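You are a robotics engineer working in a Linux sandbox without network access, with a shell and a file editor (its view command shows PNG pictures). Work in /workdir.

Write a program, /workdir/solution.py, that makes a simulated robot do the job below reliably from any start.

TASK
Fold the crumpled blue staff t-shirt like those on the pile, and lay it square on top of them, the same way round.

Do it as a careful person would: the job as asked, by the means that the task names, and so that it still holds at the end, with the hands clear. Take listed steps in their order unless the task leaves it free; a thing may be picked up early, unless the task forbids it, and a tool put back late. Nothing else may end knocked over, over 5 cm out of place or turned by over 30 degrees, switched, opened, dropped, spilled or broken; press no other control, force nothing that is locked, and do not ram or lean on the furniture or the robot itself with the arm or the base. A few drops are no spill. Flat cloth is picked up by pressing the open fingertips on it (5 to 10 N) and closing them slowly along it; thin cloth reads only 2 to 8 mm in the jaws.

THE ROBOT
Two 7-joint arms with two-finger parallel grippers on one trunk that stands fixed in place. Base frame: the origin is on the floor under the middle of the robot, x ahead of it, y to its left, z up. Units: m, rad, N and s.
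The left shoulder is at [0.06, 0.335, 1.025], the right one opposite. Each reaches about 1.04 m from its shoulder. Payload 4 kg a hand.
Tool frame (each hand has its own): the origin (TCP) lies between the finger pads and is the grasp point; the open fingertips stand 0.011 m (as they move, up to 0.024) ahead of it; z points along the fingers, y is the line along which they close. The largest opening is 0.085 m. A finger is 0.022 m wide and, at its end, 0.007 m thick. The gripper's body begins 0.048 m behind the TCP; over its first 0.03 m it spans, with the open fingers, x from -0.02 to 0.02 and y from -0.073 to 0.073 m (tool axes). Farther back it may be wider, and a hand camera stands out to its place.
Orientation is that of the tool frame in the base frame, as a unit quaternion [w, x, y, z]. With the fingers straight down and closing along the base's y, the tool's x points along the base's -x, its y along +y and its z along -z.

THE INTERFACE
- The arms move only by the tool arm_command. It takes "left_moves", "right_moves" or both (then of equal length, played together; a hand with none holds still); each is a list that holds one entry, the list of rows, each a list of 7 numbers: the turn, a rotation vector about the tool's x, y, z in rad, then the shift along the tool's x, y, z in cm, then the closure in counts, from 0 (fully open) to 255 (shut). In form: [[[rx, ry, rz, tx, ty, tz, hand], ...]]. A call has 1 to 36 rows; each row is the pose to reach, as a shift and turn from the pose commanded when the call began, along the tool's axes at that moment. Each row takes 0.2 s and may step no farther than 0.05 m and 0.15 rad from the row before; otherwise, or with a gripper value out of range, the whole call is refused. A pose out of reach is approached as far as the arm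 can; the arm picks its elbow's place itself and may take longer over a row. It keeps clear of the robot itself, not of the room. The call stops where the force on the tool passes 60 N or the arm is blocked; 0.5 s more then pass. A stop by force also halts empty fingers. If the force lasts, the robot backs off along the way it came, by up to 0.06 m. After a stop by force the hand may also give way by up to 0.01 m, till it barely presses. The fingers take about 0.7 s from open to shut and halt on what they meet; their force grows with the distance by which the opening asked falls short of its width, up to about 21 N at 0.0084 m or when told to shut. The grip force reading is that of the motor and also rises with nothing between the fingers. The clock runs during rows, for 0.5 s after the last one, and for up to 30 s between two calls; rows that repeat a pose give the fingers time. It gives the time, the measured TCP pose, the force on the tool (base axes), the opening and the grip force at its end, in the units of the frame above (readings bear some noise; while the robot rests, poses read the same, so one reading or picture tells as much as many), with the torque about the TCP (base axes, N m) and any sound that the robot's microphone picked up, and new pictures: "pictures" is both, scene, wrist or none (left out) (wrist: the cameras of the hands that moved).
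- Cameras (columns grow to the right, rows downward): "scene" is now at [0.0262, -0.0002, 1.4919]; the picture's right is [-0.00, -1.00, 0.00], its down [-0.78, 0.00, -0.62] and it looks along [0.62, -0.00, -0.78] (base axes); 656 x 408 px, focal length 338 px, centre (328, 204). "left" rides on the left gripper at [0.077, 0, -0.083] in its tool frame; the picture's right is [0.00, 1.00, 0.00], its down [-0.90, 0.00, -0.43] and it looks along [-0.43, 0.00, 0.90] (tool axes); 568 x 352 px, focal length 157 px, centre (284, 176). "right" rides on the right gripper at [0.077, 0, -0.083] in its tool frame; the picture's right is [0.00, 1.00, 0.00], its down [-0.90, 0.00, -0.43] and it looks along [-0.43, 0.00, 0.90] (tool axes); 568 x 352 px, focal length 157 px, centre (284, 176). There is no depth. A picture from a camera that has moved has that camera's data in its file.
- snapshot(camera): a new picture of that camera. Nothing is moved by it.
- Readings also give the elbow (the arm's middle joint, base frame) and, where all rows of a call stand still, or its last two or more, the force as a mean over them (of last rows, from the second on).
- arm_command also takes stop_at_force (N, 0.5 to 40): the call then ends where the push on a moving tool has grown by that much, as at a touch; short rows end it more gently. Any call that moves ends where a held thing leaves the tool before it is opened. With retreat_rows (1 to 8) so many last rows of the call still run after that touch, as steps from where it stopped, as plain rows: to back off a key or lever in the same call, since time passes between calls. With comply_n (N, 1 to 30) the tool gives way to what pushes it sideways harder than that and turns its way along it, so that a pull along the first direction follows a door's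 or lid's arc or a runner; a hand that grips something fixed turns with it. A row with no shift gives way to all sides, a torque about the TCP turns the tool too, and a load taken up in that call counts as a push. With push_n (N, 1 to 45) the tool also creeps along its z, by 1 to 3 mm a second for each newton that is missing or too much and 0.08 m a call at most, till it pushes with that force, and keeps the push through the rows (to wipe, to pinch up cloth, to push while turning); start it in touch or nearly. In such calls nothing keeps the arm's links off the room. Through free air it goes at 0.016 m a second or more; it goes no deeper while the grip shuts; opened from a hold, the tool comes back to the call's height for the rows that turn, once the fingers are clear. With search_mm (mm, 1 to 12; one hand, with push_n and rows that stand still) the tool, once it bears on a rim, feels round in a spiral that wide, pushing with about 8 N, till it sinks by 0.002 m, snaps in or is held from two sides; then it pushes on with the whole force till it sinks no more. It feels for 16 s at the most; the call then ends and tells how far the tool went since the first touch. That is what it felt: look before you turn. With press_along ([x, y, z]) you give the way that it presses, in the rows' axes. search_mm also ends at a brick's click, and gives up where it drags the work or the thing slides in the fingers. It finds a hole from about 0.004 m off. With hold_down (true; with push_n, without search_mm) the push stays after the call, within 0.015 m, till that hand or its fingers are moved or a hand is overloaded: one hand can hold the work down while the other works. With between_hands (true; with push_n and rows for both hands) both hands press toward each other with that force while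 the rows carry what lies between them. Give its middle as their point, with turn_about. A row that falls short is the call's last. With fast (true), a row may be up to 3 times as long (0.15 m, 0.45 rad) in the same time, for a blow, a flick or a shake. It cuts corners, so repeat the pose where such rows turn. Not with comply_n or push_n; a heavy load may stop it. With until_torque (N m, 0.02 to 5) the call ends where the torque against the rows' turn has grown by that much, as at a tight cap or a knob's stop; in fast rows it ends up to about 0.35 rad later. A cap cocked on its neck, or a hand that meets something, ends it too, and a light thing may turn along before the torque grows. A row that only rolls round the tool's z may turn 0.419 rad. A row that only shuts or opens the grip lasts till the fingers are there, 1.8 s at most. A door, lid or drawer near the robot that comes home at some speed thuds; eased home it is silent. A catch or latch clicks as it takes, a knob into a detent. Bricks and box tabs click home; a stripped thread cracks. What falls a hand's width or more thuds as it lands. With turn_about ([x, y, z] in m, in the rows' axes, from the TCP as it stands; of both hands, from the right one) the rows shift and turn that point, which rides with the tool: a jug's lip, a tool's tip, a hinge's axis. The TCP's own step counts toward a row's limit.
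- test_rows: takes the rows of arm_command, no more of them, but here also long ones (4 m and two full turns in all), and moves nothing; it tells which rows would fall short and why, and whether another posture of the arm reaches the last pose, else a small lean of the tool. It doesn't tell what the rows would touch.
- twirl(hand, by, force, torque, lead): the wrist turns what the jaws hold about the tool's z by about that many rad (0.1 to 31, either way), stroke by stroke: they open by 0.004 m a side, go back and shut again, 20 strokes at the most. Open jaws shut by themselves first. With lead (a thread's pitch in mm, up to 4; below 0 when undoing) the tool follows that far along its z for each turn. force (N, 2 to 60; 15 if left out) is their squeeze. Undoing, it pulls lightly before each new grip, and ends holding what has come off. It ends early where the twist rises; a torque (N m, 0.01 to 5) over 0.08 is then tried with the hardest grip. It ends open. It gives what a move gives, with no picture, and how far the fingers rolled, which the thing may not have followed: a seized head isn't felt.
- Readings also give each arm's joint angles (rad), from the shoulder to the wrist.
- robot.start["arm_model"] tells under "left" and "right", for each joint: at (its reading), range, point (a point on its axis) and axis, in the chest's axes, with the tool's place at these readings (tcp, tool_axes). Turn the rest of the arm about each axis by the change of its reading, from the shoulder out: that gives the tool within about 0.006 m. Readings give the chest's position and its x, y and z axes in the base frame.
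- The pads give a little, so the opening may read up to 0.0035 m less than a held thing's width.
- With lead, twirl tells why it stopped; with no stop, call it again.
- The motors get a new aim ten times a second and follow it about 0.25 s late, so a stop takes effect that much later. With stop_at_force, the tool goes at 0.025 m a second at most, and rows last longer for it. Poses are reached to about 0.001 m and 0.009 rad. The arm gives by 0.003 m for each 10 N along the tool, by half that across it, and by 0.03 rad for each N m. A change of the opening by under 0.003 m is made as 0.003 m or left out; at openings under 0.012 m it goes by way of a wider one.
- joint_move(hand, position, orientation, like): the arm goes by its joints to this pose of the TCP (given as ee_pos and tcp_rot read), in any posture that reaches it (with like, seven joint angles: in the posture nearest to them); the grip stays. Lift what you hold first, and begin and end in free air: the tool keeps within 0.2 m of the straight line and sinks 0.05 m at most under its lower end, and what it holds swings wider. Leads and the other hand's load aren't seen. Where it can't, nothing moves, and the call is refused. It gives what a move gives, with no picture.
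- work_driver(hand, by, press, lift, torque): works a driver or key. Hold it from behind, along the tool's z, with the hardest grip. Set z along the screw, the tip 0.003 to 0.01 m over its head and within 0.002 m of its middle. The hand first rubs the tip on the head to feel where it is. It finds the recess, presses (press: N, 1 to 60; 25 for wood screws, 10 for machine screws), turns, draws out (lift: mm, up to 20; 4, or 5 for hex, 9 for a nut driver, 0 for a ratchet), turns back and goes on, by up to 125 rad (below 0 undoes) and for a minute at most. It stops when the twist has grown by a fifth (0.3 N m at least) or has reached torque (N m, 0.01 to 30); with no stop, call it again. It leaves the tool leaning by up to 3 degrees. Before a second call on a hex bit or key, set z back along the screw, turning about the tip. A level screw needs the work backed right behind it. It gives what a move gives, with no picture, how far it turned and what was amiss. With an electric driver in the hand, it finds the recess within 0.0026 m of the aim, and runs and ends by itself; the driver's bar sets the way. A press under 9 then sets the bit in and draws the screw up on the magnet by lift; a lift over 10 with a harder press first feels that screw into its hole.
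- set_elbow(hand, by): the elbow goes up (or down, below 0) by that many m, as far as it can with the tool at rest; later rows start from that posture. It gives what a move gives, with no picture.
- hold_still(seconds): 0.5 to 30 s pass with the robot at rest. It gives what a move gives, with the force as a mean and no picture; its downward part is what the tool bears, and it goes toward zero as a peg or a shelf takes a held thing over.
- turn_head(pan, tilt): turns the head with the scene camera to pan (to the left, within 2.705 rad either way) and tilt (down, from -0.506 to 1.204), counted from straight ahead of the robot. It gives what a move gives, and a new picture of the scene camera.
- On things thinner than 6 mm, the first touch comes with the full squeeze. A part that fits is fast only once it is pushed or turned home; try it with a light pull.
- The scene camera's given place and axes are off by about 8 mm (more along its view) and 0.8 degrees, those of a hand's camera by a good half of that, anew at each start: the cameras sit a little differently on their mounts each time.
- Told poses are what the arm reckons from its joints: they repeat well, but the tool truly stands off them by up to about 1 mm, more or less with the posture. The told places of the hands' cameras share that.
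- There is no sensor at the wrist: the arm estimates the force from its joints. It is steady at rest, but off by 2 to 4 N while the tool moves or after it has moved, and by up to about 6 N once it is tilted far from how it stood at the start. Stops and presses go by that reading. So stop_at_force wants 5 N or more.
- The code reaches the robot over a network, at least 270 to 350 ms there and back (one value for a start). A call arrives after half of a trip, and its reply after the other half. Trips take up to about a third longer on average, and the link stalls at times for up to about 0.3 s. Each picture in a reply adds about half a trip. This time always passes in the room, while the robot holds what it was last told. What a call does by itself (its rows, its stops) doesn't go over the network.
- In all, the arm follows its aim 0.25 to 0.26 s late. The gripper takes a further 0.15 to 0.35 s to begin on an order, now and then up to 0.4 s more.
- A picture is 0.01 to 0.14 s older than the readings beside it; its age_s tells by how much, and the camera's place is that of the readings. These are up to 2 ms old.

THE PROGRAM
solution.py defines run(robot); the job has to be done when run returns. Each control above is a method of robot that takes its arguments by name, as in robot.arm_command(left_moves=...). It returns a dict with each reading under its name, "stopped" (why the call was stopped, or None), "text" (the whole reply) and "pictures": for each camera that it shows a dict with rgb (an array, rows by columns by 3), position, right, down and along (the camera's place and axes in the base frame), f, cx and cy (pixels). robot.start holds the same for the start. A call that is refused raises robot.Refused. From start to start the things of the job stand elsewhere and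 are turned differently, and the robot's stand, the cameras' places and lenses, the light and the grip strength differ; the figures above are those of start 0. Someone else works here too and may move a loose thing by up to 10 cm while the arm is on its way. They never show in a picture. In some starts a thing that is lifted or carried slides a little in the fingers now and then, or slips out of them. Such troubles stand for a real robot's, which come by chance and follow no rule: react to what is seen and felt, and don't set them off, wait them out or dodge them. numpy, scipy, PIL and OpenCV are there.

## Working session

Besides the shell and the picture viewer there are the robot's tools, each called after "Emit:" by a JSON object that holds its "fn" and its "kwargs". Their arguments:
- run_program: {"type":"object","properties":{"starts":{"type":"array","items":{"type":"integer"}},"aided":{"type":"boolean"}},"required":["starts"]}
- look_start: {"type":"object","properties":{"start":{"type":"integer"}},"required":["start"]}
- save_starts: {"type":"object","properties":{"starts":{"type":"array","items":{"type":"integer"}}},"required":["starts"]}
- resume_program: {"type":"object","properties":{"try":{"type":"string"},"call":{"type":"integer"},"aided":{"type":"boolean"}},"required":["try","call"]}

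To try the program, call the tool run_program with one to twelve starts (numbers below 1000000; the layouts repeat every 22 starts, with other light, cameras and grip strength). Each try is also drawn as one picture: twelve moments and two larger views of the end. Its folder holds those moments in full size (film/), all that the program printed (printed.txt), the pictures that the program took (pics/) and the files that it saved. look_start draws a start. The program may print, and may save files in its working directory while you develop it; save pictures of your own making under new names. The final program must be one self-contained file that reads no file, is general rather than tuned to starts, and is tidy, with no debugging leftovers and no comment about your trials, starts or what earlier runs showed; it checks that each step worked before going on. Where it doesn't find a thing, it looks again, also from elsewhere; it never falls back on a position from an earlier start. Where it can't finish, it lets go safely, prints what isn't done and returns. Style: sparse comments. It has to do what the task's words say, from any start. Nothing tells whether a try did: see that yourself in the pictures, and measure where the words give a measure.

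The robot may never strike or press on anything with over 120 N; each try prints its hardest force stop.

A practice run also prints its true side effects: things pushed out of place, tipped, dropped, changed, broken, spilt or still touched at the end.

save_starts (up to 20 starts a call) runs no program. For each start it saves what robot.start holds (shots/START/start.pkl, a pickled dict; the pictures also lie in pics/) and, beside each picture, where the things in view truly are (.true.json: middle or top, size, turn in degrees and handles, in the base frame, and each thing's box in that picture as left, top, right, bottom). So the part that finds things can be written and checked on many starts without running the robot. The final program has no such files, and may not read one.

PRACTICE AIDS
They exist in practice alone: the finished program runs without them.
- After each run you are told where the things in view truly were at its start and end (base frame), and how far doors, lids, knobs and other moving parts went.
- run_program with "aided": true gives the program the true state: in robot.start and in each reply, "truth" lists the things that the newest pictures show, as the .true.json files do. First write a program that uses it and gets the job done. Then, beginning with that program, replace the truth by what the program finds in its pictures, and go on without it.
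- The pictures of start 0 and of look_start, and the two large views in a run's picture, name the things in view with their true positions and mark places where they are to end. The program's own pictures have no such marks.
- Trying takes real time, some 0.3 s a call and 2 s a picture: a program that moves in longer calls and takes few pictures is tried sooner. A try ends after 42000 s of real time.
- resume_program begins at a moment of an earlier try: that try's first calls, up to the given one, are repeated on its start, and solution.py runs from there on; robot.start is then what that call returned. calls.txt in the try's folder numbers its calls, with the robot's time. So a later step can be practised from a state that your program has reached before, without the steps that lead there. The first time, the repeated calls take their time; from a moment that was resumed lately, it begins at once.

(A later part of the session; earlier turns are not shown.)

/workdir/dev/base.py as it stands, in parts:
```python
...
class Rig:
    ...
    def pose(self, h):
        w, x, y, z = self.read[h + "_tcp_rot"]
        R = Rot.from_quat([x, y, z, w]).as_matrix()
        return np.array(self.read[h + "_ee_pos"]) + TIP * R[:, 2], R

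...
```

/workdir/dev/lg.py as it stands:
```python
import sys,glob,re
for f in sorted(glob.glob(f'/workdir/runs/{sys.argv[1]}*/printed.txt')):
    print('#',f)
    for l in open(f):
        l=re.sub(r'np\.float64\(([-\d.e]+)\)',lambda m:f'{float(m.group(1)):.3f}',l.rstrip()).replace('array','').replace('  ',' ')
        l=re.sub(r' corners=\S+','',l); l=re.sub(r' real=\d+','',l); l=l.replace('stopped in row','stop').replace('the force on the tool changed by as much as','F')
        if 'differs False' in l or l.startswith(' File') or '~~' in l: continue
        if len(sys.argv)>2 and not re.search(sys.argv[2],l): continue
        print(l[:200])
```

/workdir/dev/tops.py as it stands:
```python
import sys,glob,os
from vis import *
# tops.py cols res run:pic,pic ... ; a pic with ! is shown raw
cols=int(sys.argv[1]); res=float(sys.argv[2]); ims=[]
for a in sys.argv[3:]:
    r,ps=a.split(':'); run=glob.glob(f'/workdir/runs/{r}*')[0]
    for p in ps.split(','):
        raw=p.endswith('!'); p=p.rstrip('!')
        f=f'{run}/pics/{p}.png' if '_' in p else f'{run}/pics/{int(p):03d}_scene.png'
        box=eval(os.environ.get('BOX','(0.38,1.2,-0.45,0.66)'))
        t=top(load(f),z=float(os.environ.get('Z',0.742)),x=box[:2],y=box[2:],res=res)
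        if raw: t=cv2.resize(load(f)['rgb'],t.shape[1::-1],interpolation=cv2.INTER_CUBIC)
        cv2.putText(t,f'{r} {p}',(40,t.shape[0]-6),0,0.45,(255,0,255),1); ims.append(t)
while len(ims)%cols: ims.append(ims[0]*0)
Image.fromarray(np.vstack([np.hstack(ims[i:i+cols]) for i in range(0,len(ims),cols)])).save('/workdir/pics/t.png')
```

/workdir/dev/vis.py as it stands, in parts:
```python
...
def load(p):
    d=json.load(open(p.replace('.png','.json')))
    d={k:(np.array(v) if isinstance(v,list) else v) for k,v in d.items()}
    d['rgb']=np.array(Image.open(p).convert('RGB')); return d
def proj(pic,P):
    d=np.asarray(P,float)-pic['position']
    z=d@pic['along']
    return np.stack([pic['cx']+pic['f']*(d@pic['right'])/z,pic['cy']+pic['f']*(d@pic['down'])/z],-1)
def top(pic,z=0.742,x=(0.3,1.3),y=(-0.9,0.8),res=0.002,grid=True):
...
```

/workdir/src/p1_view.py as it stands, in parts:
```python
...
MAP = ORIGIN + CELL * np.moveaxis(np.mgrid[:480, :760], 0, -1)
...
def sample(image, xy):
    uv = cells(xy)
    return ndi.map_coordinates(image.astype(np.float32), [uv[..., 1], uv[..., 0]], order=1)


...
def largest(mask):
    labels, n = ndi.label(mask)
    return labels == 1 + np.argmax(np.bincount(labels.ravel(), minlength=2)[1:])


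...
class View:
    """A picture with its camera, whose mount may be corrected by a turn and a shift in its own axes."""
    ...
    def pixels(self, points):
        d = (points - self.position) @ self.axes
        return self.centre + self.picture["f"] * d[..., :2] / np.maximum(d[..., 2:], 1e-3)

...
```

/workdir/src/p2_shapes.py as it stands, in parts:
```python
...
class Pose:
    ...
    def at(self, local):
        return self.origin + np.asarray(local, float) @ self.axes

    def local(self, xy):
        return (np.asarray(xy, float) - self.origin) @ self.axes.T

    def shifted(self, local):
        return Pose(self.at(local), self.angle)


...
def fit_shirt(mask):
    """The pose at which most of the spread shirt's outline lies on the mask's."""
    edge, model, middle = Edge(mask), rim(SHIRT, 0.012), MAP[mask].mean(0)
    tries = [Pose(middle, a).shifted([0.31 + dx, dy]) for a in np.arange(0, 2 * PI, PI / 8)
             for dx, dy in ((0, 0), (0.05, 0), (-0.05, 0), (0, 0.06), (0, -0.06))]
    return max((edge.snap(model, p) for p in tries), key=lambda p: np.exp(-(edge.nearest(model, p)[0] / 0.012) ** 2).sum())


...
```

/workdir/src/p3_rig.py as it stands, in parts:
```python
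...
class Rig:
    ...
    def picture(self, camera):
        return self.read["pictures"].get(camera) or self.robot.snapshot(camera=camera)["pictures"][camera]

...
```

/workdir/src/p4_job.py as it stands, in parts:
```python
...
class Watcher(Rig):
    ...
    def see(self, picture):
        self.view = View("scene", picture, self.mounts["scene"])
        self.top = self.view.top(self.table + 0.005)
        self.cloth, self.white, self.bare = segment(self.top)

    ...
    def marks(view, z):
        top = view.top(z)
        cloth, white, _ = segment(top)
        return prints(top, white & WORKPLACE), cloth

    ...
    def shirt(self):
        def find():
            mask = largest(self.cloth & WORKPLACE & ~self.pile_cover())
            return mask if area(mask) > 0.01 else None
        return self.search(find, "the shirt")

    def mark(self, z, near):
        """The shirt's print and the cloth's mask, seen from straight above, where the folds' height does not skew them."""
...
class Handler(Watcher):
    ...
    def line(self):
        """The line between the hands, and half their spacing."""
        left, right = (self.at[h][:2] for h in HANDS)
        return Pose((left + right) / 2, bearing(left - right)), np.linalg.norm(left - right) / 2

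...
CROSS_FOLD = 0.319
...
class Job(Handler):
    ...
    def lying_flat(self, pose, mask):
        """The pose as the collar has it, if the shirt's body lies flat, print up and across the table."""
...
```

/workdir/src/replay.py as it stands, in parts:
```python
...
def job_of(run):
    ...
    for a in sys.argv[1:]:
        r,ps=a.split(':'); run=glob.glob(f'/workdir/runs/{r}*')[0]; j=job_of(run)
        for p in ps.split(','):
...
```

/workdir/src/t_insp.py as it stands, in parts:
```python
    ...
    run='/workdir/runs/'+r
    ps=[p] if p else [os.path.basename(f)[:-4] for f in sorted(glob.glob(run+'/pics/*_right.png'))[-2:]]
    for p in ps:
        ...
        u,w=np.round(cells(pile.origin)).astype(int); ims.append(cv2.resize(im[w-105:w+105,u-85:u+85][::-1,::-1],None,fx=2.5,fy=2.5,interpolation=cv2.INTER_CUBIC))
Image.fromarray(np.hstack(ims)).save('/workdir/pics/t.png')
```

```bash
cd /workdir/dev; cat > fin.py <<'EOF'
"""fin.py run [run...]: overhead looks (after cross, S, A, B) and the side close-up, one row a run"""
import sys,glob,os
from vis import *
rows=[]
for r in sys.argv[1:]:
  for run in sorted(glob.glob(f'/workdir/runs/{r}*')):
    fs=[f for f in sorted(glob.glob(run+'/pics/*_left.png')+glob.glob(run+'/pics/*_right.png')) if int(os.path.basename(f)[:3])>5]
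    ims=[]
    pick=fs[:4]+fs[-1:] if len(fs)>4 else fs
    if os.environ.get('LAST'): pick=[f for f in fs if f.endswith('left.png')][-3:-1]+[f for f in fs if f.endswith('right.png')][-3:-1]+fs[-1:]
    for k,f in enumerate(pick):
        p=load(f); c=np.array(p['position']); n=os.path.basename(f)[:-4]
        if c[2]<1.05: t=cv2.resize(p['rgb'][60:270,140:430],(470,340),interpolation=cv2.INTER_CUBIC)
        else:
            z=0.80 if n.endswith('right') else 0.75
            t=top(p,z=z,x=(0.44,0.98),y=(c[1]-0.27,c[1]+0.27),res=0.54/340)[:340,:340]
        t=np.ascontiguousarray(t); cv2.putText(t,f'{os.path.basename(run)} {n}',(40,t.shape[0]-6),0,0.45,(255,0,255),1); ims.append(t)
    rows.append(np.hstack([np.pad(i,((0,340-i.shape[0]),(0,0),(0,0))) for i in ims]))
w=max(r.shape[1] for r in rows)
Image.fromarray(np.vstack([np.pad(r,((0,0),(0,w-r.shape[1]),(0,0))) for r in rows])).save('/workdir/pics/t.png')
EOF
python3 fin.py 024
```

```text
(no output)
```

View /workdir/pics/t.png

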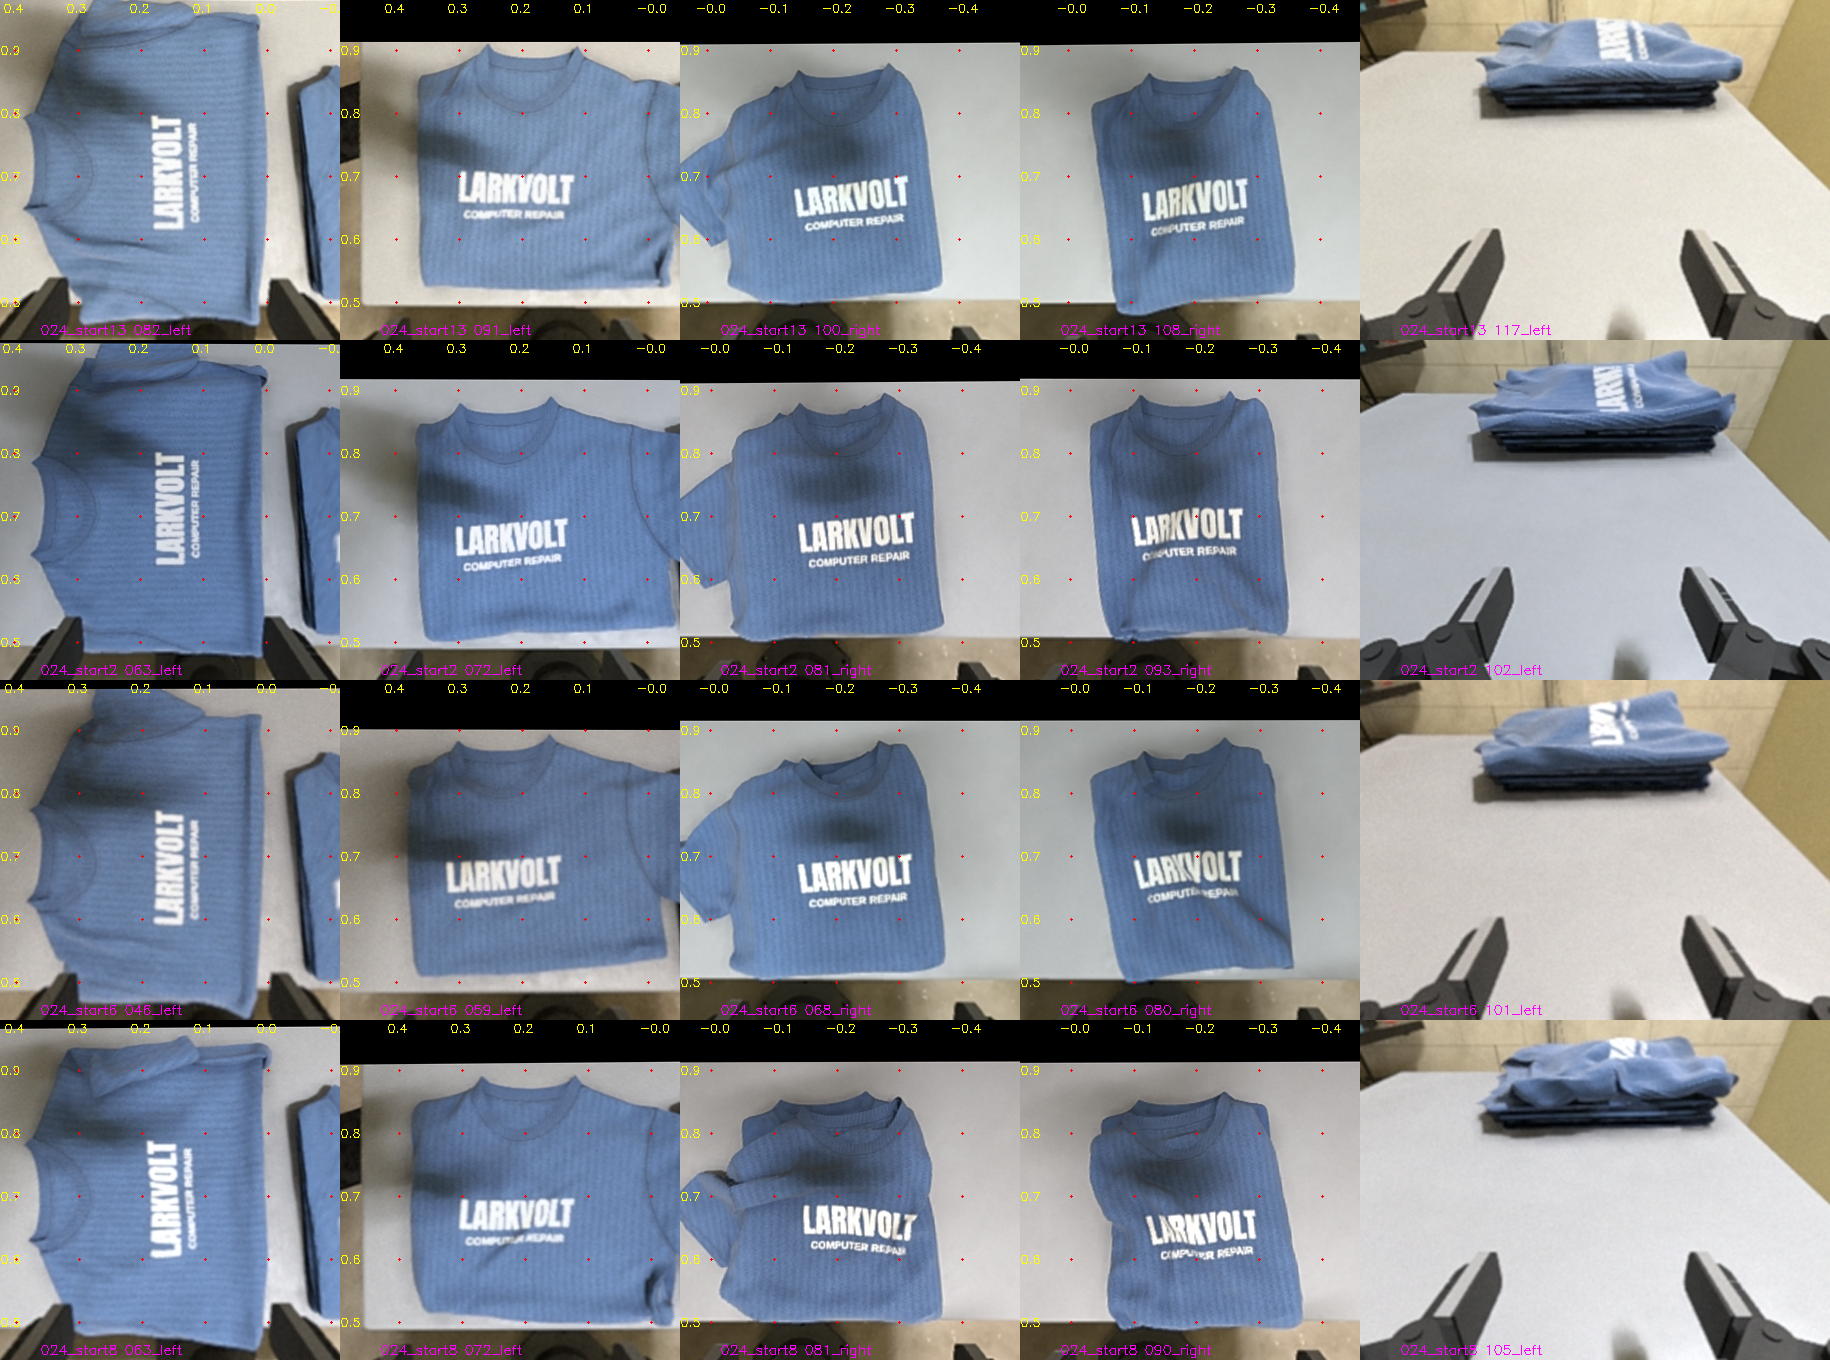

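```bash
cd /workdir/dev; BOX="(0.38,1.15,-0.5,0.62)" python3 tops.py 5 0.003 024_start6:20,30,39,58,67 024_start8:19,29,39,48,71 024_start13:20,30,40,49,58 024_start2:19,29,39,48,71; cd ..; for s in 6 8; do python3 dev/lg.py 024_start$s 'grab|lift|stretch|lay' | cut -c1-150 | tail -32; done
```

```text
[lay] t=88.3 | l [0.961 0.418 0.764] e=1/7 F=[-0. -0. 1.] g=2.3 | r [ 0.921 -0.127 0.767] e=2/6 F=[ 0. -1. -1.] g=4.3
[grab] t=104.2 | l [0.932 0.161 0.84 ] e=4/5 F=[-1. -1. -1.] g=48.4 | r [0.551 0.155 0.841] e=5/1 F=[-1. -0. 0.] g=50.4
[grab] t=106.2 | l [0.935 0.162 0.755] e=1/4 F=[ 0. -0. 0.] g=48.4 | r [0.548 0.157 0.748] e=2/3 F=[-0. 1. 0.] g=50.4
[grab] t=113.3 | l [0.941 0.164 0.754] e=0/8 F=[2. 1. 8.] g=5.9 | r [0.548 0.158 0.751] e=0/11 F=[-1. -0. 9.] g=6.5
[lift] t=117.1 | l [0.907 0.484 1.115] e=10/6 F=[-0. -1. -1.] g=3.6 | r [0.503 0.485 1.118] e=8/8 F=[ 1. 0. -2.] g=3.2
[stretch] t=120.0 stop 4 (left hand): F was asked; the c | l [0.917 0.486 1.126] e=0/8 F=[-2. -2. -1.] g=3.6 | r [0.495 0.483 1.126] e=0/13 F=[ 4. 1. 
[lay] t=124.0 | l [0.917 0.084 0.786] e=5/17 F=[-2. 0. -2.] g=3.6 | r [0.496 0.086 0.79 ] e=2/10 F=[ 1. -1. 2.] g=3.2
[lay] t=125.4 | l [0.913 0.035 0.762] e=0/6 F=[-3. 1. 0.] g=3.6 | r [0.495 0.035 0.761] e=1/8 F=[1. 0. 0.] g=3.2
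[grab] t=156.6 | r [0.533 0.036 0.84 ] e=7/12 F=[-2. 1. 0.] g=58.3 | l [0.543 0.275 0.841] e=0/5 F=[-0. -0. 0.] g=58.9
[grab] t=158.5 | r [0.54 0.037 0.751] e=1/9 F=[-2. 0. 1.] g=58.3 | l [0.543 0.275 0.75 ] e=1/7 F=[ 2. 1. -1.] g=58.9
[grab] t=162.6 | r [0.542 0.038 0.752] e=0/8 F=[0. 1. 9.] g=6.8 | l [0.544 0.274 0.752] e=0/12 F=[-1. 2. 10.] g=4.9
[grab] t=164.6 | l [0.542 0.266 0.775] e=6/3 F=[-0. 1. -0.] g=65.2
[grab] t=166.0 | l [0.544 0.265 0.749] e=0/3 F=[1. 1. 0.] g=65.2
[grab] t=169.1 | l [0.547 0.264 0.752] e=0/12 F=[ 2. -2. 11.] g=7.2
[lift] t=174.2 | l [ 0.774 -0.138 1.287] e=7/10 F=[-2. 0. -0.] g=6.8 | r [ 0.545 -0.142 1.284] e=7/8 F=[ 1. -1. -1.] g=6.5
[lay] t=178.0 | l [0.778 0.273 0.798] e=3/14 F=[-3. -1. -2.] g=6.5 | r [0.541 0.275 0.801] e=4/6 F=[ 1. -1. 0.] g=6.5
[lay] t=179.4 | l [0.777 0.33 0.762] e=2/8 F=[ 1. -0. 2.] g=6.5 | r [0.543 0.331 0.763] e=3/9 F=[ 0. -1. 2.] g=6.5
[grab] t=196.7 | l [0.557 0.089 0.84 ] e=2/5 F=[ 0. -1. -1.] g=59.6 | r [0.779 0.109 0.84 ] e=6/10 F=[-2. 2. 1.] g=58.3
[grab] t=199.1 | l [0.556 0.088 0.753] e=1/6 F=[-0. 1. 1.] g=57.6 | r [0.785 0.108 0.754] e=1/5 F=[-1. 2. 2.] g=58.3
[grab] t=207.0 | l [0.558 0.085 0.756] e=0/6 F=[ 1. -0. 10.] g=6.8 | r [0.787 0.109 0.757] e=0/12 F=[1. 1. 9.] g=5.2
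[lift] t=210.5 | l [0.504 0.136 1.254] e=5/14 F=[ 4. 2. -2.] g=5.9 | r [0.743 0.16 1.252] e=8/19 F=[-5. -1. -1.] g=4.9
[lay] t=214.2 | l [ 0.545 -0.288 0.843] e=4/5 F=[4. 2. 0.] g=5.9 | r [ 0.786 -0.267 0.839] e=6/11 F=[-4. -1. -1.] g=4.9
[lay] t=216.0 | l [ 0.549 -0.342 0.803] e=3/5 F=[4. 2. 4.] g=6.5 | r [ 0.786 -0.319 0.803] e=2/7 F=[-2. 2. 2.] g=4.9
[grab] t=232.6 | l [ 0.529 -0.084 0.883] e=4/12 F=[-1. 1. -0.] g=59.6 | r [ 0.761 -0.069 0.882] e=3/9 F=[-0. -2. 0.] g=59.9
[grab] t=234.3 | l [ 0.531 -0.084 0.792] e=1/12 F=[ 0. 1. -0.] g=59.6 | r [ 0.76 -0.068 0.789] e=1/6 F=[-1. -2. -2.] g=59.9
[grab] t=241.2 | l [ 0.533 -0.087 0.794] e=0/11 F=[-1. -1. 9.] g=3.2 | r [ 0.761 -0.065 0.792] e=0/13 F=[-1. 2. 10.] g=4.3
[grab] t=243.1 | r [ 0.75 -0.068 0.81 ] e=10/5 F=[1. 0. 2.] g=65.2
[grab] t=244.3 | r [ 0.752 -0.066 0.79 ] e=0/5 F=[-1. -0. -2.] g=65.2
[grab] t=251.4 | r [ 0.755 -0.065 0.792] e=0/11 F=[-2. -2. 11.] g=5.9
[lift] t=254.2 | l [ 0.548 -0.29  1.017] e=8/13 F=[ 2. 1. -1.] g=2.3 | r [ 0.777 -0.272 1.013] e=12/3 F=[-1. 0. -1.] g=4.3
[lay] t=256.7 | l [ 0.536 -0.129 0.84 ] e=2/11 F=[ 0. 0. -0.] g=2.3 | r [ 0.763 -0.109 0.839] e=1/7 F=[-1. 1. -0.] g=4.3
[lay] t=258.4 | l [ 0.532 -0.079 0.806] e=2/11 F=[ 1. -1. -0.] g=2.9 | r [ 0.758 -0.059 0.805] e=1/6 F=[ 0. -0. 0.] g=4.3
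[grab] t=121.6 | l [0.516 0.232 0.837] e=6/11 F=[ 0. 2. -0.] g=50.8 | r [ 0.559 -0.295 0.837] e=5/7 F=[ 0. -0. 1.] g=50.8
[grab] t=123.8 | l [0.513 0.23 0.75 ] e=0/11 F=[-1. -0. -0.] g=50.8 | r [ 0.558 -0.293 0.75 ] e=1/9 F=[ 2. -1. 2.] g=50.8
[grab] t=127.0 | l [0.514 0.23 0.75 ] e=0/16 F=[-0. -0. 9.] g=3.2 | r [ 0.559 -0.293 0.751] e=0/13 F=[ 2. -1. 8.] g=4.4
[lift] t=131.1 | l [0.408 0.295 1.367] e=7/8 F=[ 2. -0. -3.] g=3.2 | r [ 0.374 -0.229 1.367] e=7/12 F=[ 1. 1. -1.] g=4.4
[stretch] t=133.8 stop 8 (left hand): F was asked; the c | l [0.412 0.324 1.372] e=0/15 F=[-1. -2. -1.] g=3.2 | r [ 0.375 -0.26  1.371] e=0/8 F=[ 2. 4
[lay] t=138.9 | l [0.918 0.295 0.799] e=5/7 F=[ 0. -4. -2.] g=3.2 | r [ 0.881 -0.298 0.803] e=8/6 F=[1. 5. 1.] g=4.4
[lay] t=140.4 | l [0.947 0.29 0.766] e=3/6 F=[-2. -3. 0.] g=3.2 | r [ 0.909 -0.295 0.766] e=3/10 F=[-0. 5. 0.] g=4.4
[grab] t=153.3 | l [ 0.93 -0.001 0.837] e=9/12 F=[ 2. 0. -1.] g=47.9 | r [0.539 0.006 0.839] e=3/5 F=[ 1. -1. 1.] g=48.5
[grab] t=155.4 | l [ 0.925 -0.007 0.756] e=1/2 F=[1. 0. 1.] g=47.9 | r [0.537 0.008 0.751] e=1/7 F=[ 2. -1. 1.] g=48.5
[grab] t=158.3 | l [ 0.932 -0.007 0.756] e=0/8 F=[-2. 1. 8.] g=5.3 | r [0.536 0.01 0.751] e=0/9 F=[-0. -1. 8.] g=4.8
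[lift] t=163.2 | l [0.912 0.482 1.12 ] e=8/23 F=[-0. 0. -2.] g=4.8 | r [0.505 0.482 1.12 ] e=7/6 F=[2. 0. 1.] g=3.6
[stretch] t=166.4 stop 4 (right hand): F was asked; the | l [0.926 0.486 1.126] e=0/6 F=[-3. -0. -1.] g=4.8 | r [0.489 0.484 1.126] e=0/14 F=[ 6. -1. 
[lay] t=170.3 | l [0.924 0.084 0.789] e=3/13 F=[-2. 2. 0.] g=4.8 | r [0.489 0.089 0.787] e=4/16 F=[ 3. -0. 2.] g=3.6
[lay] t=171.5 | l [0.922 0.035 0.764] e=2/8 F=[-2. 3. 3.] g=4.8 | r [0.49 0.035 0.763] e=1/3 F=[2. 2. 2.] g=3.6
[grab] t=204.2 | r [0.553 0.03 0.845] e=4/5 F=[ 2. -1. -1.] g=58.5 | l [0.545 0.258 0.841] e=2/9 F=[ 0. -0. 0.] g=58.8
[grab] t=206.9 | r [0.554 0.032 0.75 ] e=2/5 F=[-1. -2. 3.] g=58.5 | l [0.546 0.258 0.75 ] e=1/8 F=[-0. -2. 1.] g=58.8
[grab] t=214.4 | r [0.555 0.034 0.753] e=0/15 F=[0. 1. 9.] g=8.0 | l [0.548 0.257 0.754] e=0/2 F=[ 0. -0. 9.] g=8.0
[lift] t=219.3 | l [ 0.776 -0.14  1.284] e=6/13 F=[-5. -1. -3.] g=7.1 | r [ 0.541 -0.144 1.284] e=8/5 F=[ 5. 2. -1.] g=6.8
[lay] t=223.7 | l [0.777 0.275 0.798] e=4/8 F=[ 1. 0. -1.] g=6.8 | r [0.544 0.278 0.803] e=3/5 F=[1. 0. 2.] g=6.8
[lay] t=225.2 | l [0.775 0.33 0.763] e=3/10 F=[ 1. -2. 3.] g=6.8 | r [0.545 0.33 0.761] e=1/6 F=[1. 0. 2.] g=6.8
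[grab] t=242.1 | l [0.536 0.081 0.841] e=3/6 F=[ 1. 1. -1.] g=58.5 | r [0.75 0.089 0.845] e=5/9 F=[2. 0. 1.] g=57.1
[grab] t=244.6 | l [0.535 0.081 0.753] e=1/10 F=[ 0. 1. -1.] g=58.5 | r [0.752 0.09 0.752] e=1/4 F=[1. 1. 1.] g=57.1
[grab] t=248.2 | l [0.537 0.08 0.755] e=0/24 F=[-0. -2. 11.] g=6.8 | r [0.754 0.092 0.756] e=0/17 F=[-0. 1. 10.] g=7.7
[lift] t=251.7 | l [0.494 0.14 1.253] e=9/17 F=[ 4. -1. -2.] g=6.5 | r [0.721 0.155 1.25 ] e=11/7 F=[-2. 1. -1.] g=6.5
[lay] t=255.4 | l [ 0.54 -0.287 0.841] e=3/6 F=[ 3. 1. -0.] g=6.5 | r [ 0.768 -0.264 0.841] e=4/12 F=[-0. -0. 1.] g=6.5
[lay] t=256.9 | l [ 0.545 -0.344 0.803] e=4/6 F=[2. 3. 4.] g=6.5 | r [ 0.77 -0.322 0.802] e=1/10 F=[0. 0. 2.] g=6.5
[grab] t=271.8 | l [ 0.54 -0.068 0.877] e=6/10 F=[0. 1. 1.] g=58.5 | r [ 0.753 -0.091 0.88 ] e=2/2 F=[ 1. -0. 2.] g=58.8
[grab] t=274.5 | l [ 0.535 -0.07  0.791] e=1/10 F=[ 1. -1. -0.] g=58.5 | r [ 0.753 -0.091 0.79 ] e=1/6 F=[2. 0. 1.] g=59.2
[grab] t=281.8 | l [ 0.537 -0.074 0.792] e=0/11 F=[-2. -1. 10.] g=6.5 | r [ 0.754 -0.089 0.793] e=0/5 F=[ 0. -1. 9.] g=6.8
[lift] t=285.4 | l [ 0.542 -0.291 1.017] e=9/7 F=[-1. -0. -1.] g=4.4 | r [ 0.767 -0.273 1.016] e=9/6 F=[2. 0. 0.] g=4.8
[lay] t=288.5 | l [ 0.526 -0.129 0.841] e=2/5 F=[ 2. 1. -1.] g=4.4 | r [ 0.748 -0.107 0.84 ] e=1/5 F=[-0. 1. 1.] g=4.8
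[lay] t=289.9 | l [ 0.521 -0.079 0.807] e=2/4 F=[ 1. -1. 1.] g=4.4 | r [ 0.744 -0.058 0.806] e=1/5 F=[ 1. -1. 0.] g=4.8
```

View /workdir/pics/t.png

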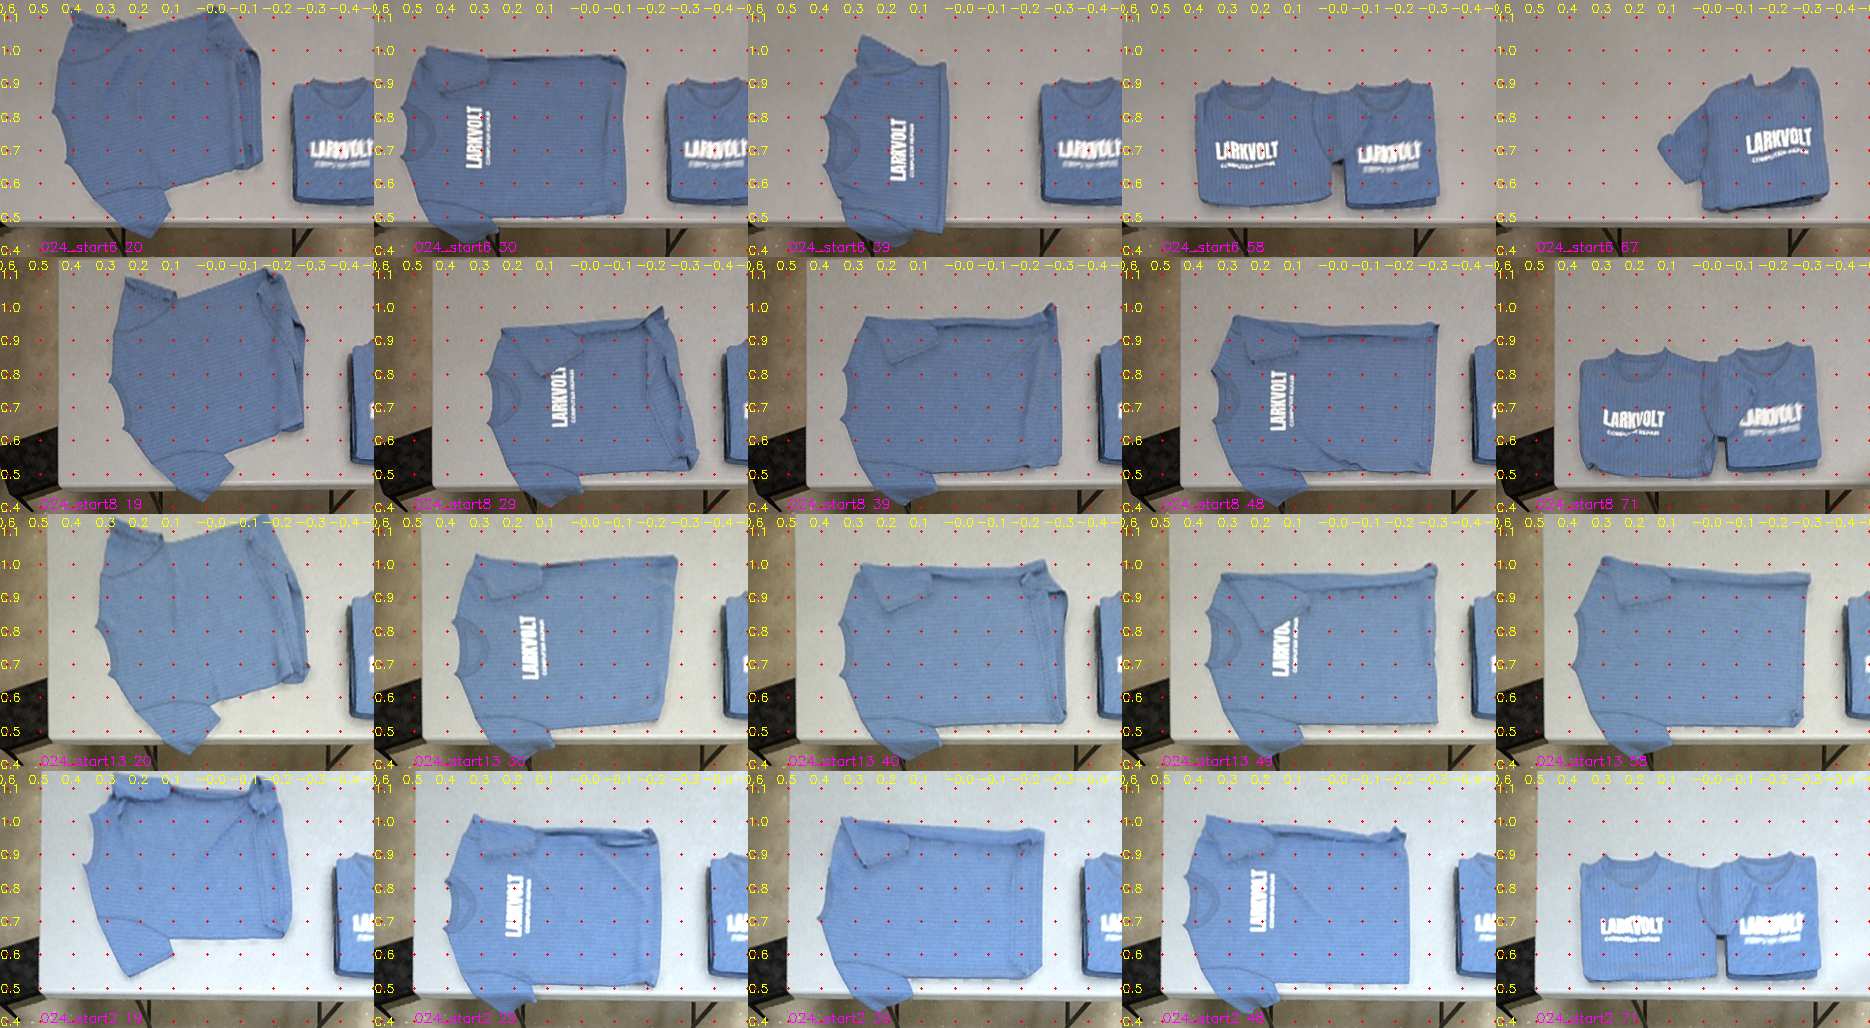

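```bash
cd /workdir/src; cat > t_meas.py <<'EOF'
import sys; sys.path.insert(0,'/workdir/src')
from replay import *
ims=[]
def show(r,p,z,hand='right'):
    run='/workdir/runs/'+r; j=job_of(run)
    v=View(hand,load(f'{run}/pics/{p}.png'),j.mounts[hand]); marks,cloth=j.marks(v,z); mark=min(marks,key=lambda m:m.origin[1]).shifted([0,0.004])
    g=np.stack(np.meshgrid(np.arange(0.28,-0.2,-0.001),np.arange(0.19,-0.19,-0.001),indexing='ij'),-1)
    uv=v.pixels(np.dstack([mark.at(g),np.full(g.shape[:2],z)])).astype(np.float32)
    im=cv2.remap(v.picture['rgb'],uv[...,0],uv[...,1],cv2.INTER_CUBIC)
    m=largest(sample(cloth,mark.at(g))>0.5); q=g[m]
    print(r,p,'print',mark.origin,'x',q[:,0].min().round(3),q[:,0].max().round(3),'y',q[:,1].min().round(3),q[:,1].max().round(3),'len',np.ptp(q[:,0]).round(3),'wid',np.ptp(q[:,1]).round(3),'mid width',m[200:380].sum(1).mean().round(0))
    for x in (0.25,0.2,0.15,0,-0.1,-0.15): cv2.line(im,(0,int((0.28-x)*1000)),(12,int((0.28-x)*1000)),(255,0,0),1)
    ims.append(im)
show('023_start0','003_right',0.779); show('023_start0','002_right',0.779); show('023_start0','098_right',0.804); show('023_start5','088_right',0.804); show('024_start13','114_right',0.804)
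Image.fromarray(np.hstack(ims)).save('/workdir/pics/t.png')
EOF
python3 t_meas.py; cat ../shots/0/pics/000_scene.true.json | python3 -c "import json,sys; d=json.load(sys.stdin); [print(t) for t in (d if isinstance(d,list) else d.get('things',d))]" | cut -c1-600
```

```text
023_start0 003_right print [ 0.665 -0.5  ] x -0.126 0.215 y -0.137 0.133 len 0.341 wid 0.27 mid width 262.0
023_start0 002_right print [ 0.661 -0.498] x -0.132 0.208 y -0.141 0.13 len 0.34 wid 0.271 mid width 263.0
023_start0 098_right print [ 0.668 -0.501] x -0.132 0.219 y -0.147 0.138 len 0.351 wid 0.285 mid width 280.0
023_start5 088_right print [ 0.668 -0.5  ] x -0.138 0.212 y -0.157 0.152 len 0.35 wid 0.309 mid width 291.0
024_start13 114_right print [ 0.677 -0.555] x -0.159 0.211 y -0.146 0.142 len 0.37 wid 0.288 mid width 283.0
{'name': 'blue staff t-shirt', 'centre': [0.627, 0.056, 0.761], 'corners': [[0.678, -0.258, 0.749], [0.667, 0.298, 0.783], [0.495, 0.183, 0.751], [0.607, -0.284, 0.754]], 'top_z': 0.801, 'own_corners': [[0.542, -0.045, 0.742], [0.545, -0.078, 0.742], [0.507, 0.159, 0.742], [0.59, 0.282, 0.747]], 'lies_open': 0.27, 'neck': [0.721, 0.218, 0.745], 'box': [218, 172, 428, 245]}
```

View /workdir/pics/t.png

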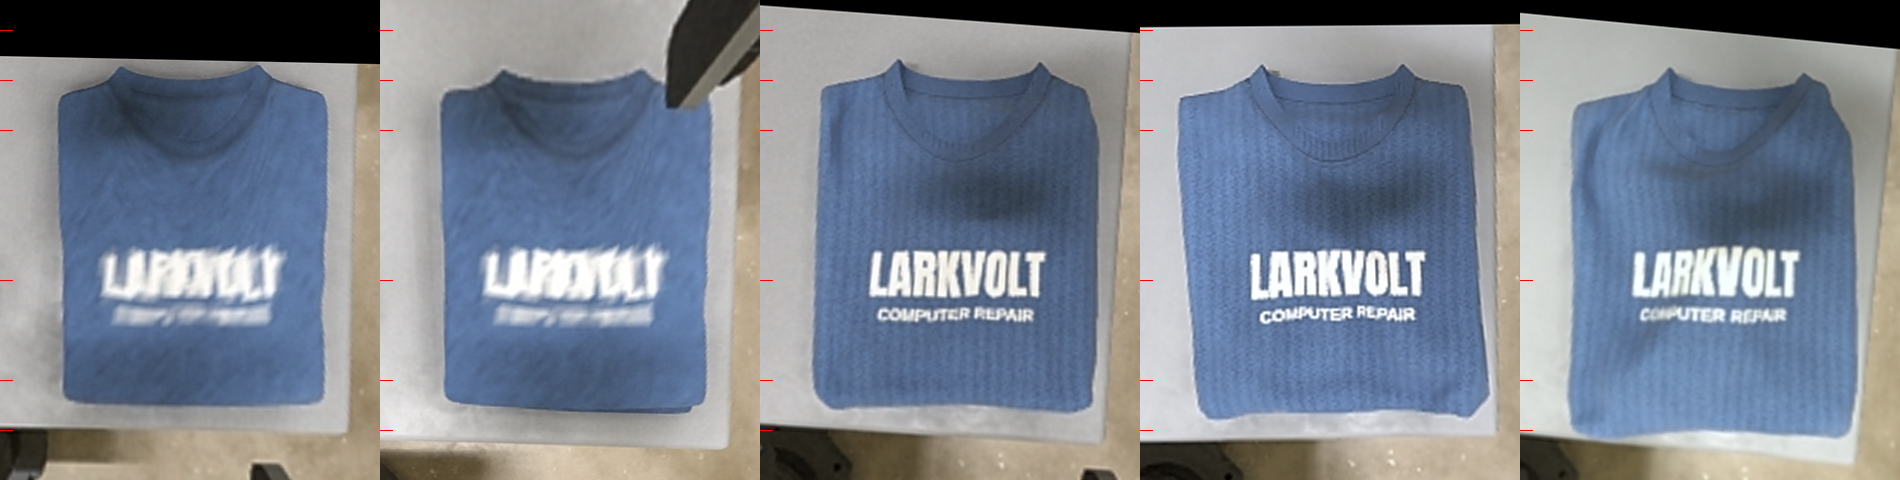

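```bash
cd /workdir; ls shots/0/pics; for s in 0 6 8; do for f in shots/$s/pics/*.true.json; do python3 -c "
import json,sys
d=json.load(open('$f'))
for t in (d if isinstance(d,list) else d.get('things',d)):
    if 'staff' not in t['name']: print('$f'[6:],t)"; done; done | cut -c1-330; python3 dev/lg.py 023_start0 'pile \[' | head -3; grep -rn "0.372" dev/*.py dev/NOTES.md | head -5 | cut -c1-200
```

```text
000_left.json
000_left.png
000_left.true.json
000_right.json
000_right.png
000_right.true.json
000_scene.json
000_scene.png
000_scene.true.json
# /workdir/runs/023_start0/printed.txt
   pile [0.71, -0.504, 0.769] -89.0
   pile [0.71, -0.504, 0.769] -89.0
dev/sol_023.py:211:FOLDED = np.array([0.372, 0.286])
dev/sol_024.py:217:FOLDED = np.array([0.372, 0.286])
```

```bash
cd /workdir; cat shots/0/pics/000_scene.true.json | head -c 1200; echo; cat shots/0/pics/000_right.true.json | head -c 800; echo; grep -rh "folded" runs/00*/printed.txt runs/01*/printed.txt | head -5 | cut -c1-500
```

```text
{"time_s": 0.0, "things": [{"name": "blue staff t-shirt", "centre": [0.627, 0.056, 0.761], "corners": [[0.678, -0.258, 0.749], [0.667, 0.298, 0.783], [0.495, 0.183, 0.751], [0.607, -0.284, 0.754]], "top_z": 0.801, "own_corners": [[0.542, -0.045, 0.742], [0.545, -0.078, 0.742], [0.507, 0.159, 0.742], [0.59, 0.282, 0.747]], "lies_open": 0.27, "neck": [0.721, 0.218, 0.745], "box": [218, 172, 428, 245]}]}
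{"time_s": 0.0, "things": [{"name": "blue staff t-shirt", "centre": [0.627, 0.056, 0.761], "corners": [[0.678, -0.258, 0.749], [0.667, 0.298, 0.783], [0.495, 0.183, 0.751], [0.607, -0.284, 0.754]], "top_z": 0.801, "own_corners": [[0.542, -0.045, 0.742], [0.545, -0.078, 0.742], [0.507, 0.159, 0.742], [0.59, 0.282, 0.747]], "lies_open": 0.27, "neck": [0.721, 0.218, 0.745], "box": [240, 161, 443, 234]}]}
[{'name': 'folded blue t-shirt', 'centre': [0.71, -0.504, 0.769], 'size': [0.286, 0.372, 0.02], 'yaw': -89.0, 'tilt': 0, 'foot_top_z': [0.76, 0.779]}, {'name': 'folded blue t-shirt', 'centre': [0.716, -0.512, 0.749], 'size': [0.286, 0.372, 0.02], 'yaw': -91.0, 'tilt': 0, 'foot_top_z': [0.736, 0.762]}]
14.3 [{'name': 'blue staff t-shirt', 'centre': [0.627, 0.056, 0.761], 'corners': [[0.678, -0.258, 0.749], [0.667, 0.298, 0.783], [0.495, 0.183, 0.751], [0.607, -0.284, 0.754]], 'top_z': 0.801, 'own_corners': [[0.542, -0.045, 0.742], [0.545, -0.078, 0.742], [0.507, 0.159, 0.742], [0.59, 0.282, 0.747]], 'lies_open': 0.27, 'neck': [0.721, 0.218, 0.745]}, {'name': 'folded blue t-shirt', 'centre': [0.71, -0.504, 0.769], 'size': [0.286, 0.372, 0.02], 'yaw': -89.0, 'tilt': 0, 'foot_top_z': [0.76, 0.779
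13.9 [{'name': 'blue staff t-shirt', 'centre': [0.655, 0.03, 0.761], 'corners': [[0.736, -0.277, 0.749], [0.671, 0.275, 0.783], [0.511, 0.143, 0.751], [0.669, -0.31, 0.754]], 'top_z': 0.801, 'own_corners': [[0.58, -0.079, 0.742], [0.587, -0.112, 0.742], [0.525, 0.12, 0.742], [0.595, 0.251, 0.747]], 'lies_open': 0.27, 'neck': [0.732, 0.2, 0.745]}, {'name': 'folded blue t-shirt', 'centre': [0.71, -0.504, 0.769], 'size': [0.286, 0.372, 0.02], 'yaw': -89.0, 'tilt': 0, 'foot_top_z': [0.76, 0.779]}]
14.0 [{'name': 'blue staff t-shirt', 'centre': [0.717, 0.032, 0.761], 'corners': [[0.787, -0.287, 0.755], [0.736, 0.276, 0.783], [0.634, 0.24, 0.749], [0.726, -0.309, 0.754]], 'top_z': 0.801, 'own_corners': [[0.64, -0.076, 0.742], [0.647, -0.109, 0.742], [0.588, 0.124, 0.742], [0.661, 0.254, 0.747]], 'lies_open': 0.27, 'neck': [0.797, 0.201, 0.745]}, {'name': 'folded blue t-shirt', 'centre': [0.71, -0.504, 0.769], 'size': [0.286, 0.372, 0.02], 'yaw': -89.0, 'tilt': 0, 'foot_top_z': [0.76, 0.779]
14.1 [{'name': 'blue staff t-shirt', 'centre': [0.626, 0.014, 0.761], 'corners': [[0.675, -0.3, 0.749], [0.667, 0.256, 0.783], [0.494, 0.142, 0.751], [0.605, -0.326, 0.754]], 'top_z': 0.801, 'own_corners': [[0.54, -0.087, 0.742], [0.544, -0.12, 0.742], [0.506, 0.117, 0.742], [0.589, 0.24, 0.747]], 'lies_open': 0.27, 'neck': [0.72, 0.175, 0.745]}, {'name': 'folded blue t-shirt', 'centre': [0.71, -0.554, 0.769], 'size': [0.286, 0.372, 0.02], 'yaw': -89.0, 'tilt': 0, 'foot_top_z': [0.76, 0.779]}, {
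```

```bash
cd /workdir/src
cat > t_drop.py <<'EOF'
import sys,re; sys.path.insert(0,'/workdir/src')
from replay import *
for r,flat,after,w,pinch in (('023_start0',49,63,'064_left',((0.937,0.062),(0.544,0.085))),('023_start5',33,48,'049_left',((0.938,0.053),(0.545,0.068))),('024_start6',30,45,'046_left',((0.941,0.164),(0.548,0.158))),
    ('024_start8',48,62,'063_left',((0.932,-0.007),(0.536,0.01))),('024_start13',67,81,'082_left',None),('024_start2',48,62,'063_left',None)):
    run='/workdir/runs/'+r; j=job_of(run)
    if pinch is None:
        L=[l for l in open(run+'/printed.txt')]; k=[i for i,l in enumerate(L) if '== spread' in l][0]; g=[l for l in L[k:] if l.startswith('[')]; g=g[[i for i,l in enumerate(g) if l.startswith('[lift')][0]-1]
        pinch=[[float(x) for x in m.split()[:2]] for m in re.findall(r'\| [lr] \[([^\]]+)\]',g)]
    j.see(load(f'{run}/pics/{flat:03d}_scene.png')); m=j.shirt(); pose=j.lying_flat(fit_shirt(m),m)
    marks,_=j.marks(j.view,j.table+0.003); mk=[q for q in marks if q.origin[1]>-0.1]
    mid=np.mean(pinch,0); hem=pose.local(MAP[m]); hem=np.percentile(hem[abs(hem[:,1])<0.15,0],0.3)
    j.see(load(f'{run}/pics/{after:03d}_scene.png')); ms=[q for q in j.marks(j.view,j.table+0.01)[0] if q.origin[1]>0]
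    v=View('left',load(f'{run}/pics/{w}.png'),j.mounts['left']); mw,cloth=j.marks(v,j.table+0.01); mw=[q for q in mw if q.origin[1]>0][0]
    depth=np.arange(0.05,0.25,0.001); ins=sample(cloth,mw.at(np.stack(np.meshgrid(-depth,np.linspace(-0.2,0.2,9)),-1)))>0.5
    print(r,'hem',round(hem,3),'print in collar frame',pose.local(mk[0].origin) if mk else None,'pinch',pose.local(mid),'pred',(pose.local(mk[0].origin)-pose.local(mid))[0].round(3) if mk else None,'| scene-wrist',ms[0].origin-mw.origin if ms else None,'drops',0.05+0.001*ins.cumprod(1).sum(1))
EOF
python3 t_drop.py; cd ..; python3 dev/lg.py 023_start5 'measure_fold'; python3 dev/lg.py 021 'measure_fold'
```

```text
023_start0 hem -0.675 print in collar frame [-0.223  0.008] pinch [-0.349  0.002] pred 0.126 | scene-wrist [-0.001 -0.   ] drops [0.122 0.126 0.128 0.127 0.129 0.129 0.131 0.13  0.13 ]
023_start5 hem -0.674 print in collar frame [-0.229  0.029] pinch [-0.349  0.003] pred 0.12 | scene-wrist [-0.001 -0.001] drops [0.134 0.131 0.133 0.132 0.134 0.134 0.13  0.13  0.127]
024_start6 hem -0.665 print in collar frame [-0.222  0.022] pinch [-0.36   0.001] pred 0.138 | scene-wrist [-0.001  0.001] drops [0.14  0.143 0.146 0.144 0.144 0.142 0.14  0.138 0.135]
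024_start8 hem -0.673 print in collar frame [-0.207  0.007] pinch [-0.36   0.001] pred 0.153 | scene-wrist [ 0.006 -0.001] drops [0.159 0.155 0.156 0.154 0.155 0.156 0.154 0.15  0.143]
024_start13 hem -0.678 print in collar frame [-0.224  0.01 ] pinch [-0.362  0.002] pred 0.138 | scene-wrist [ 0.001 -0.001] drops [0.143 0.147 0.151 0.152 0.151 0.15  0.147 0.141 0.135]
024_start2 hem -0.674 print in collar frame [-0.23  -0.001] pinch [-0.361  0.002] pred 0.131 | scene-wrist [ 0.002 -0.001] drops [0.141 0.141 0.142 0.142 0.142 0.143 0.143 0.146 0.151]
# /workdir/runs/023_start5/printed.txt
 == measure_fold (([0.688, 0.137]), 90.800) 0.133
 == measure_fold (([0.647, 0.219]), 1.500) 0.139
# /workdir/runs/021_start0/printed.txt
 == measure_fold (([0.694, 0.076]), 90.600) 0.13495780080556868
 == measure_fold (([0.667, 0.219]), -4.300) 0.14868691116571425
# /workdir/runs/021_start5/printed.txt
 == measure_fold (([0.705, 0.057]), 86.600) 0.13639413118362426
 == measure_fold (([0.656, 0.223]), -5.200) 0.1409619927406311
```

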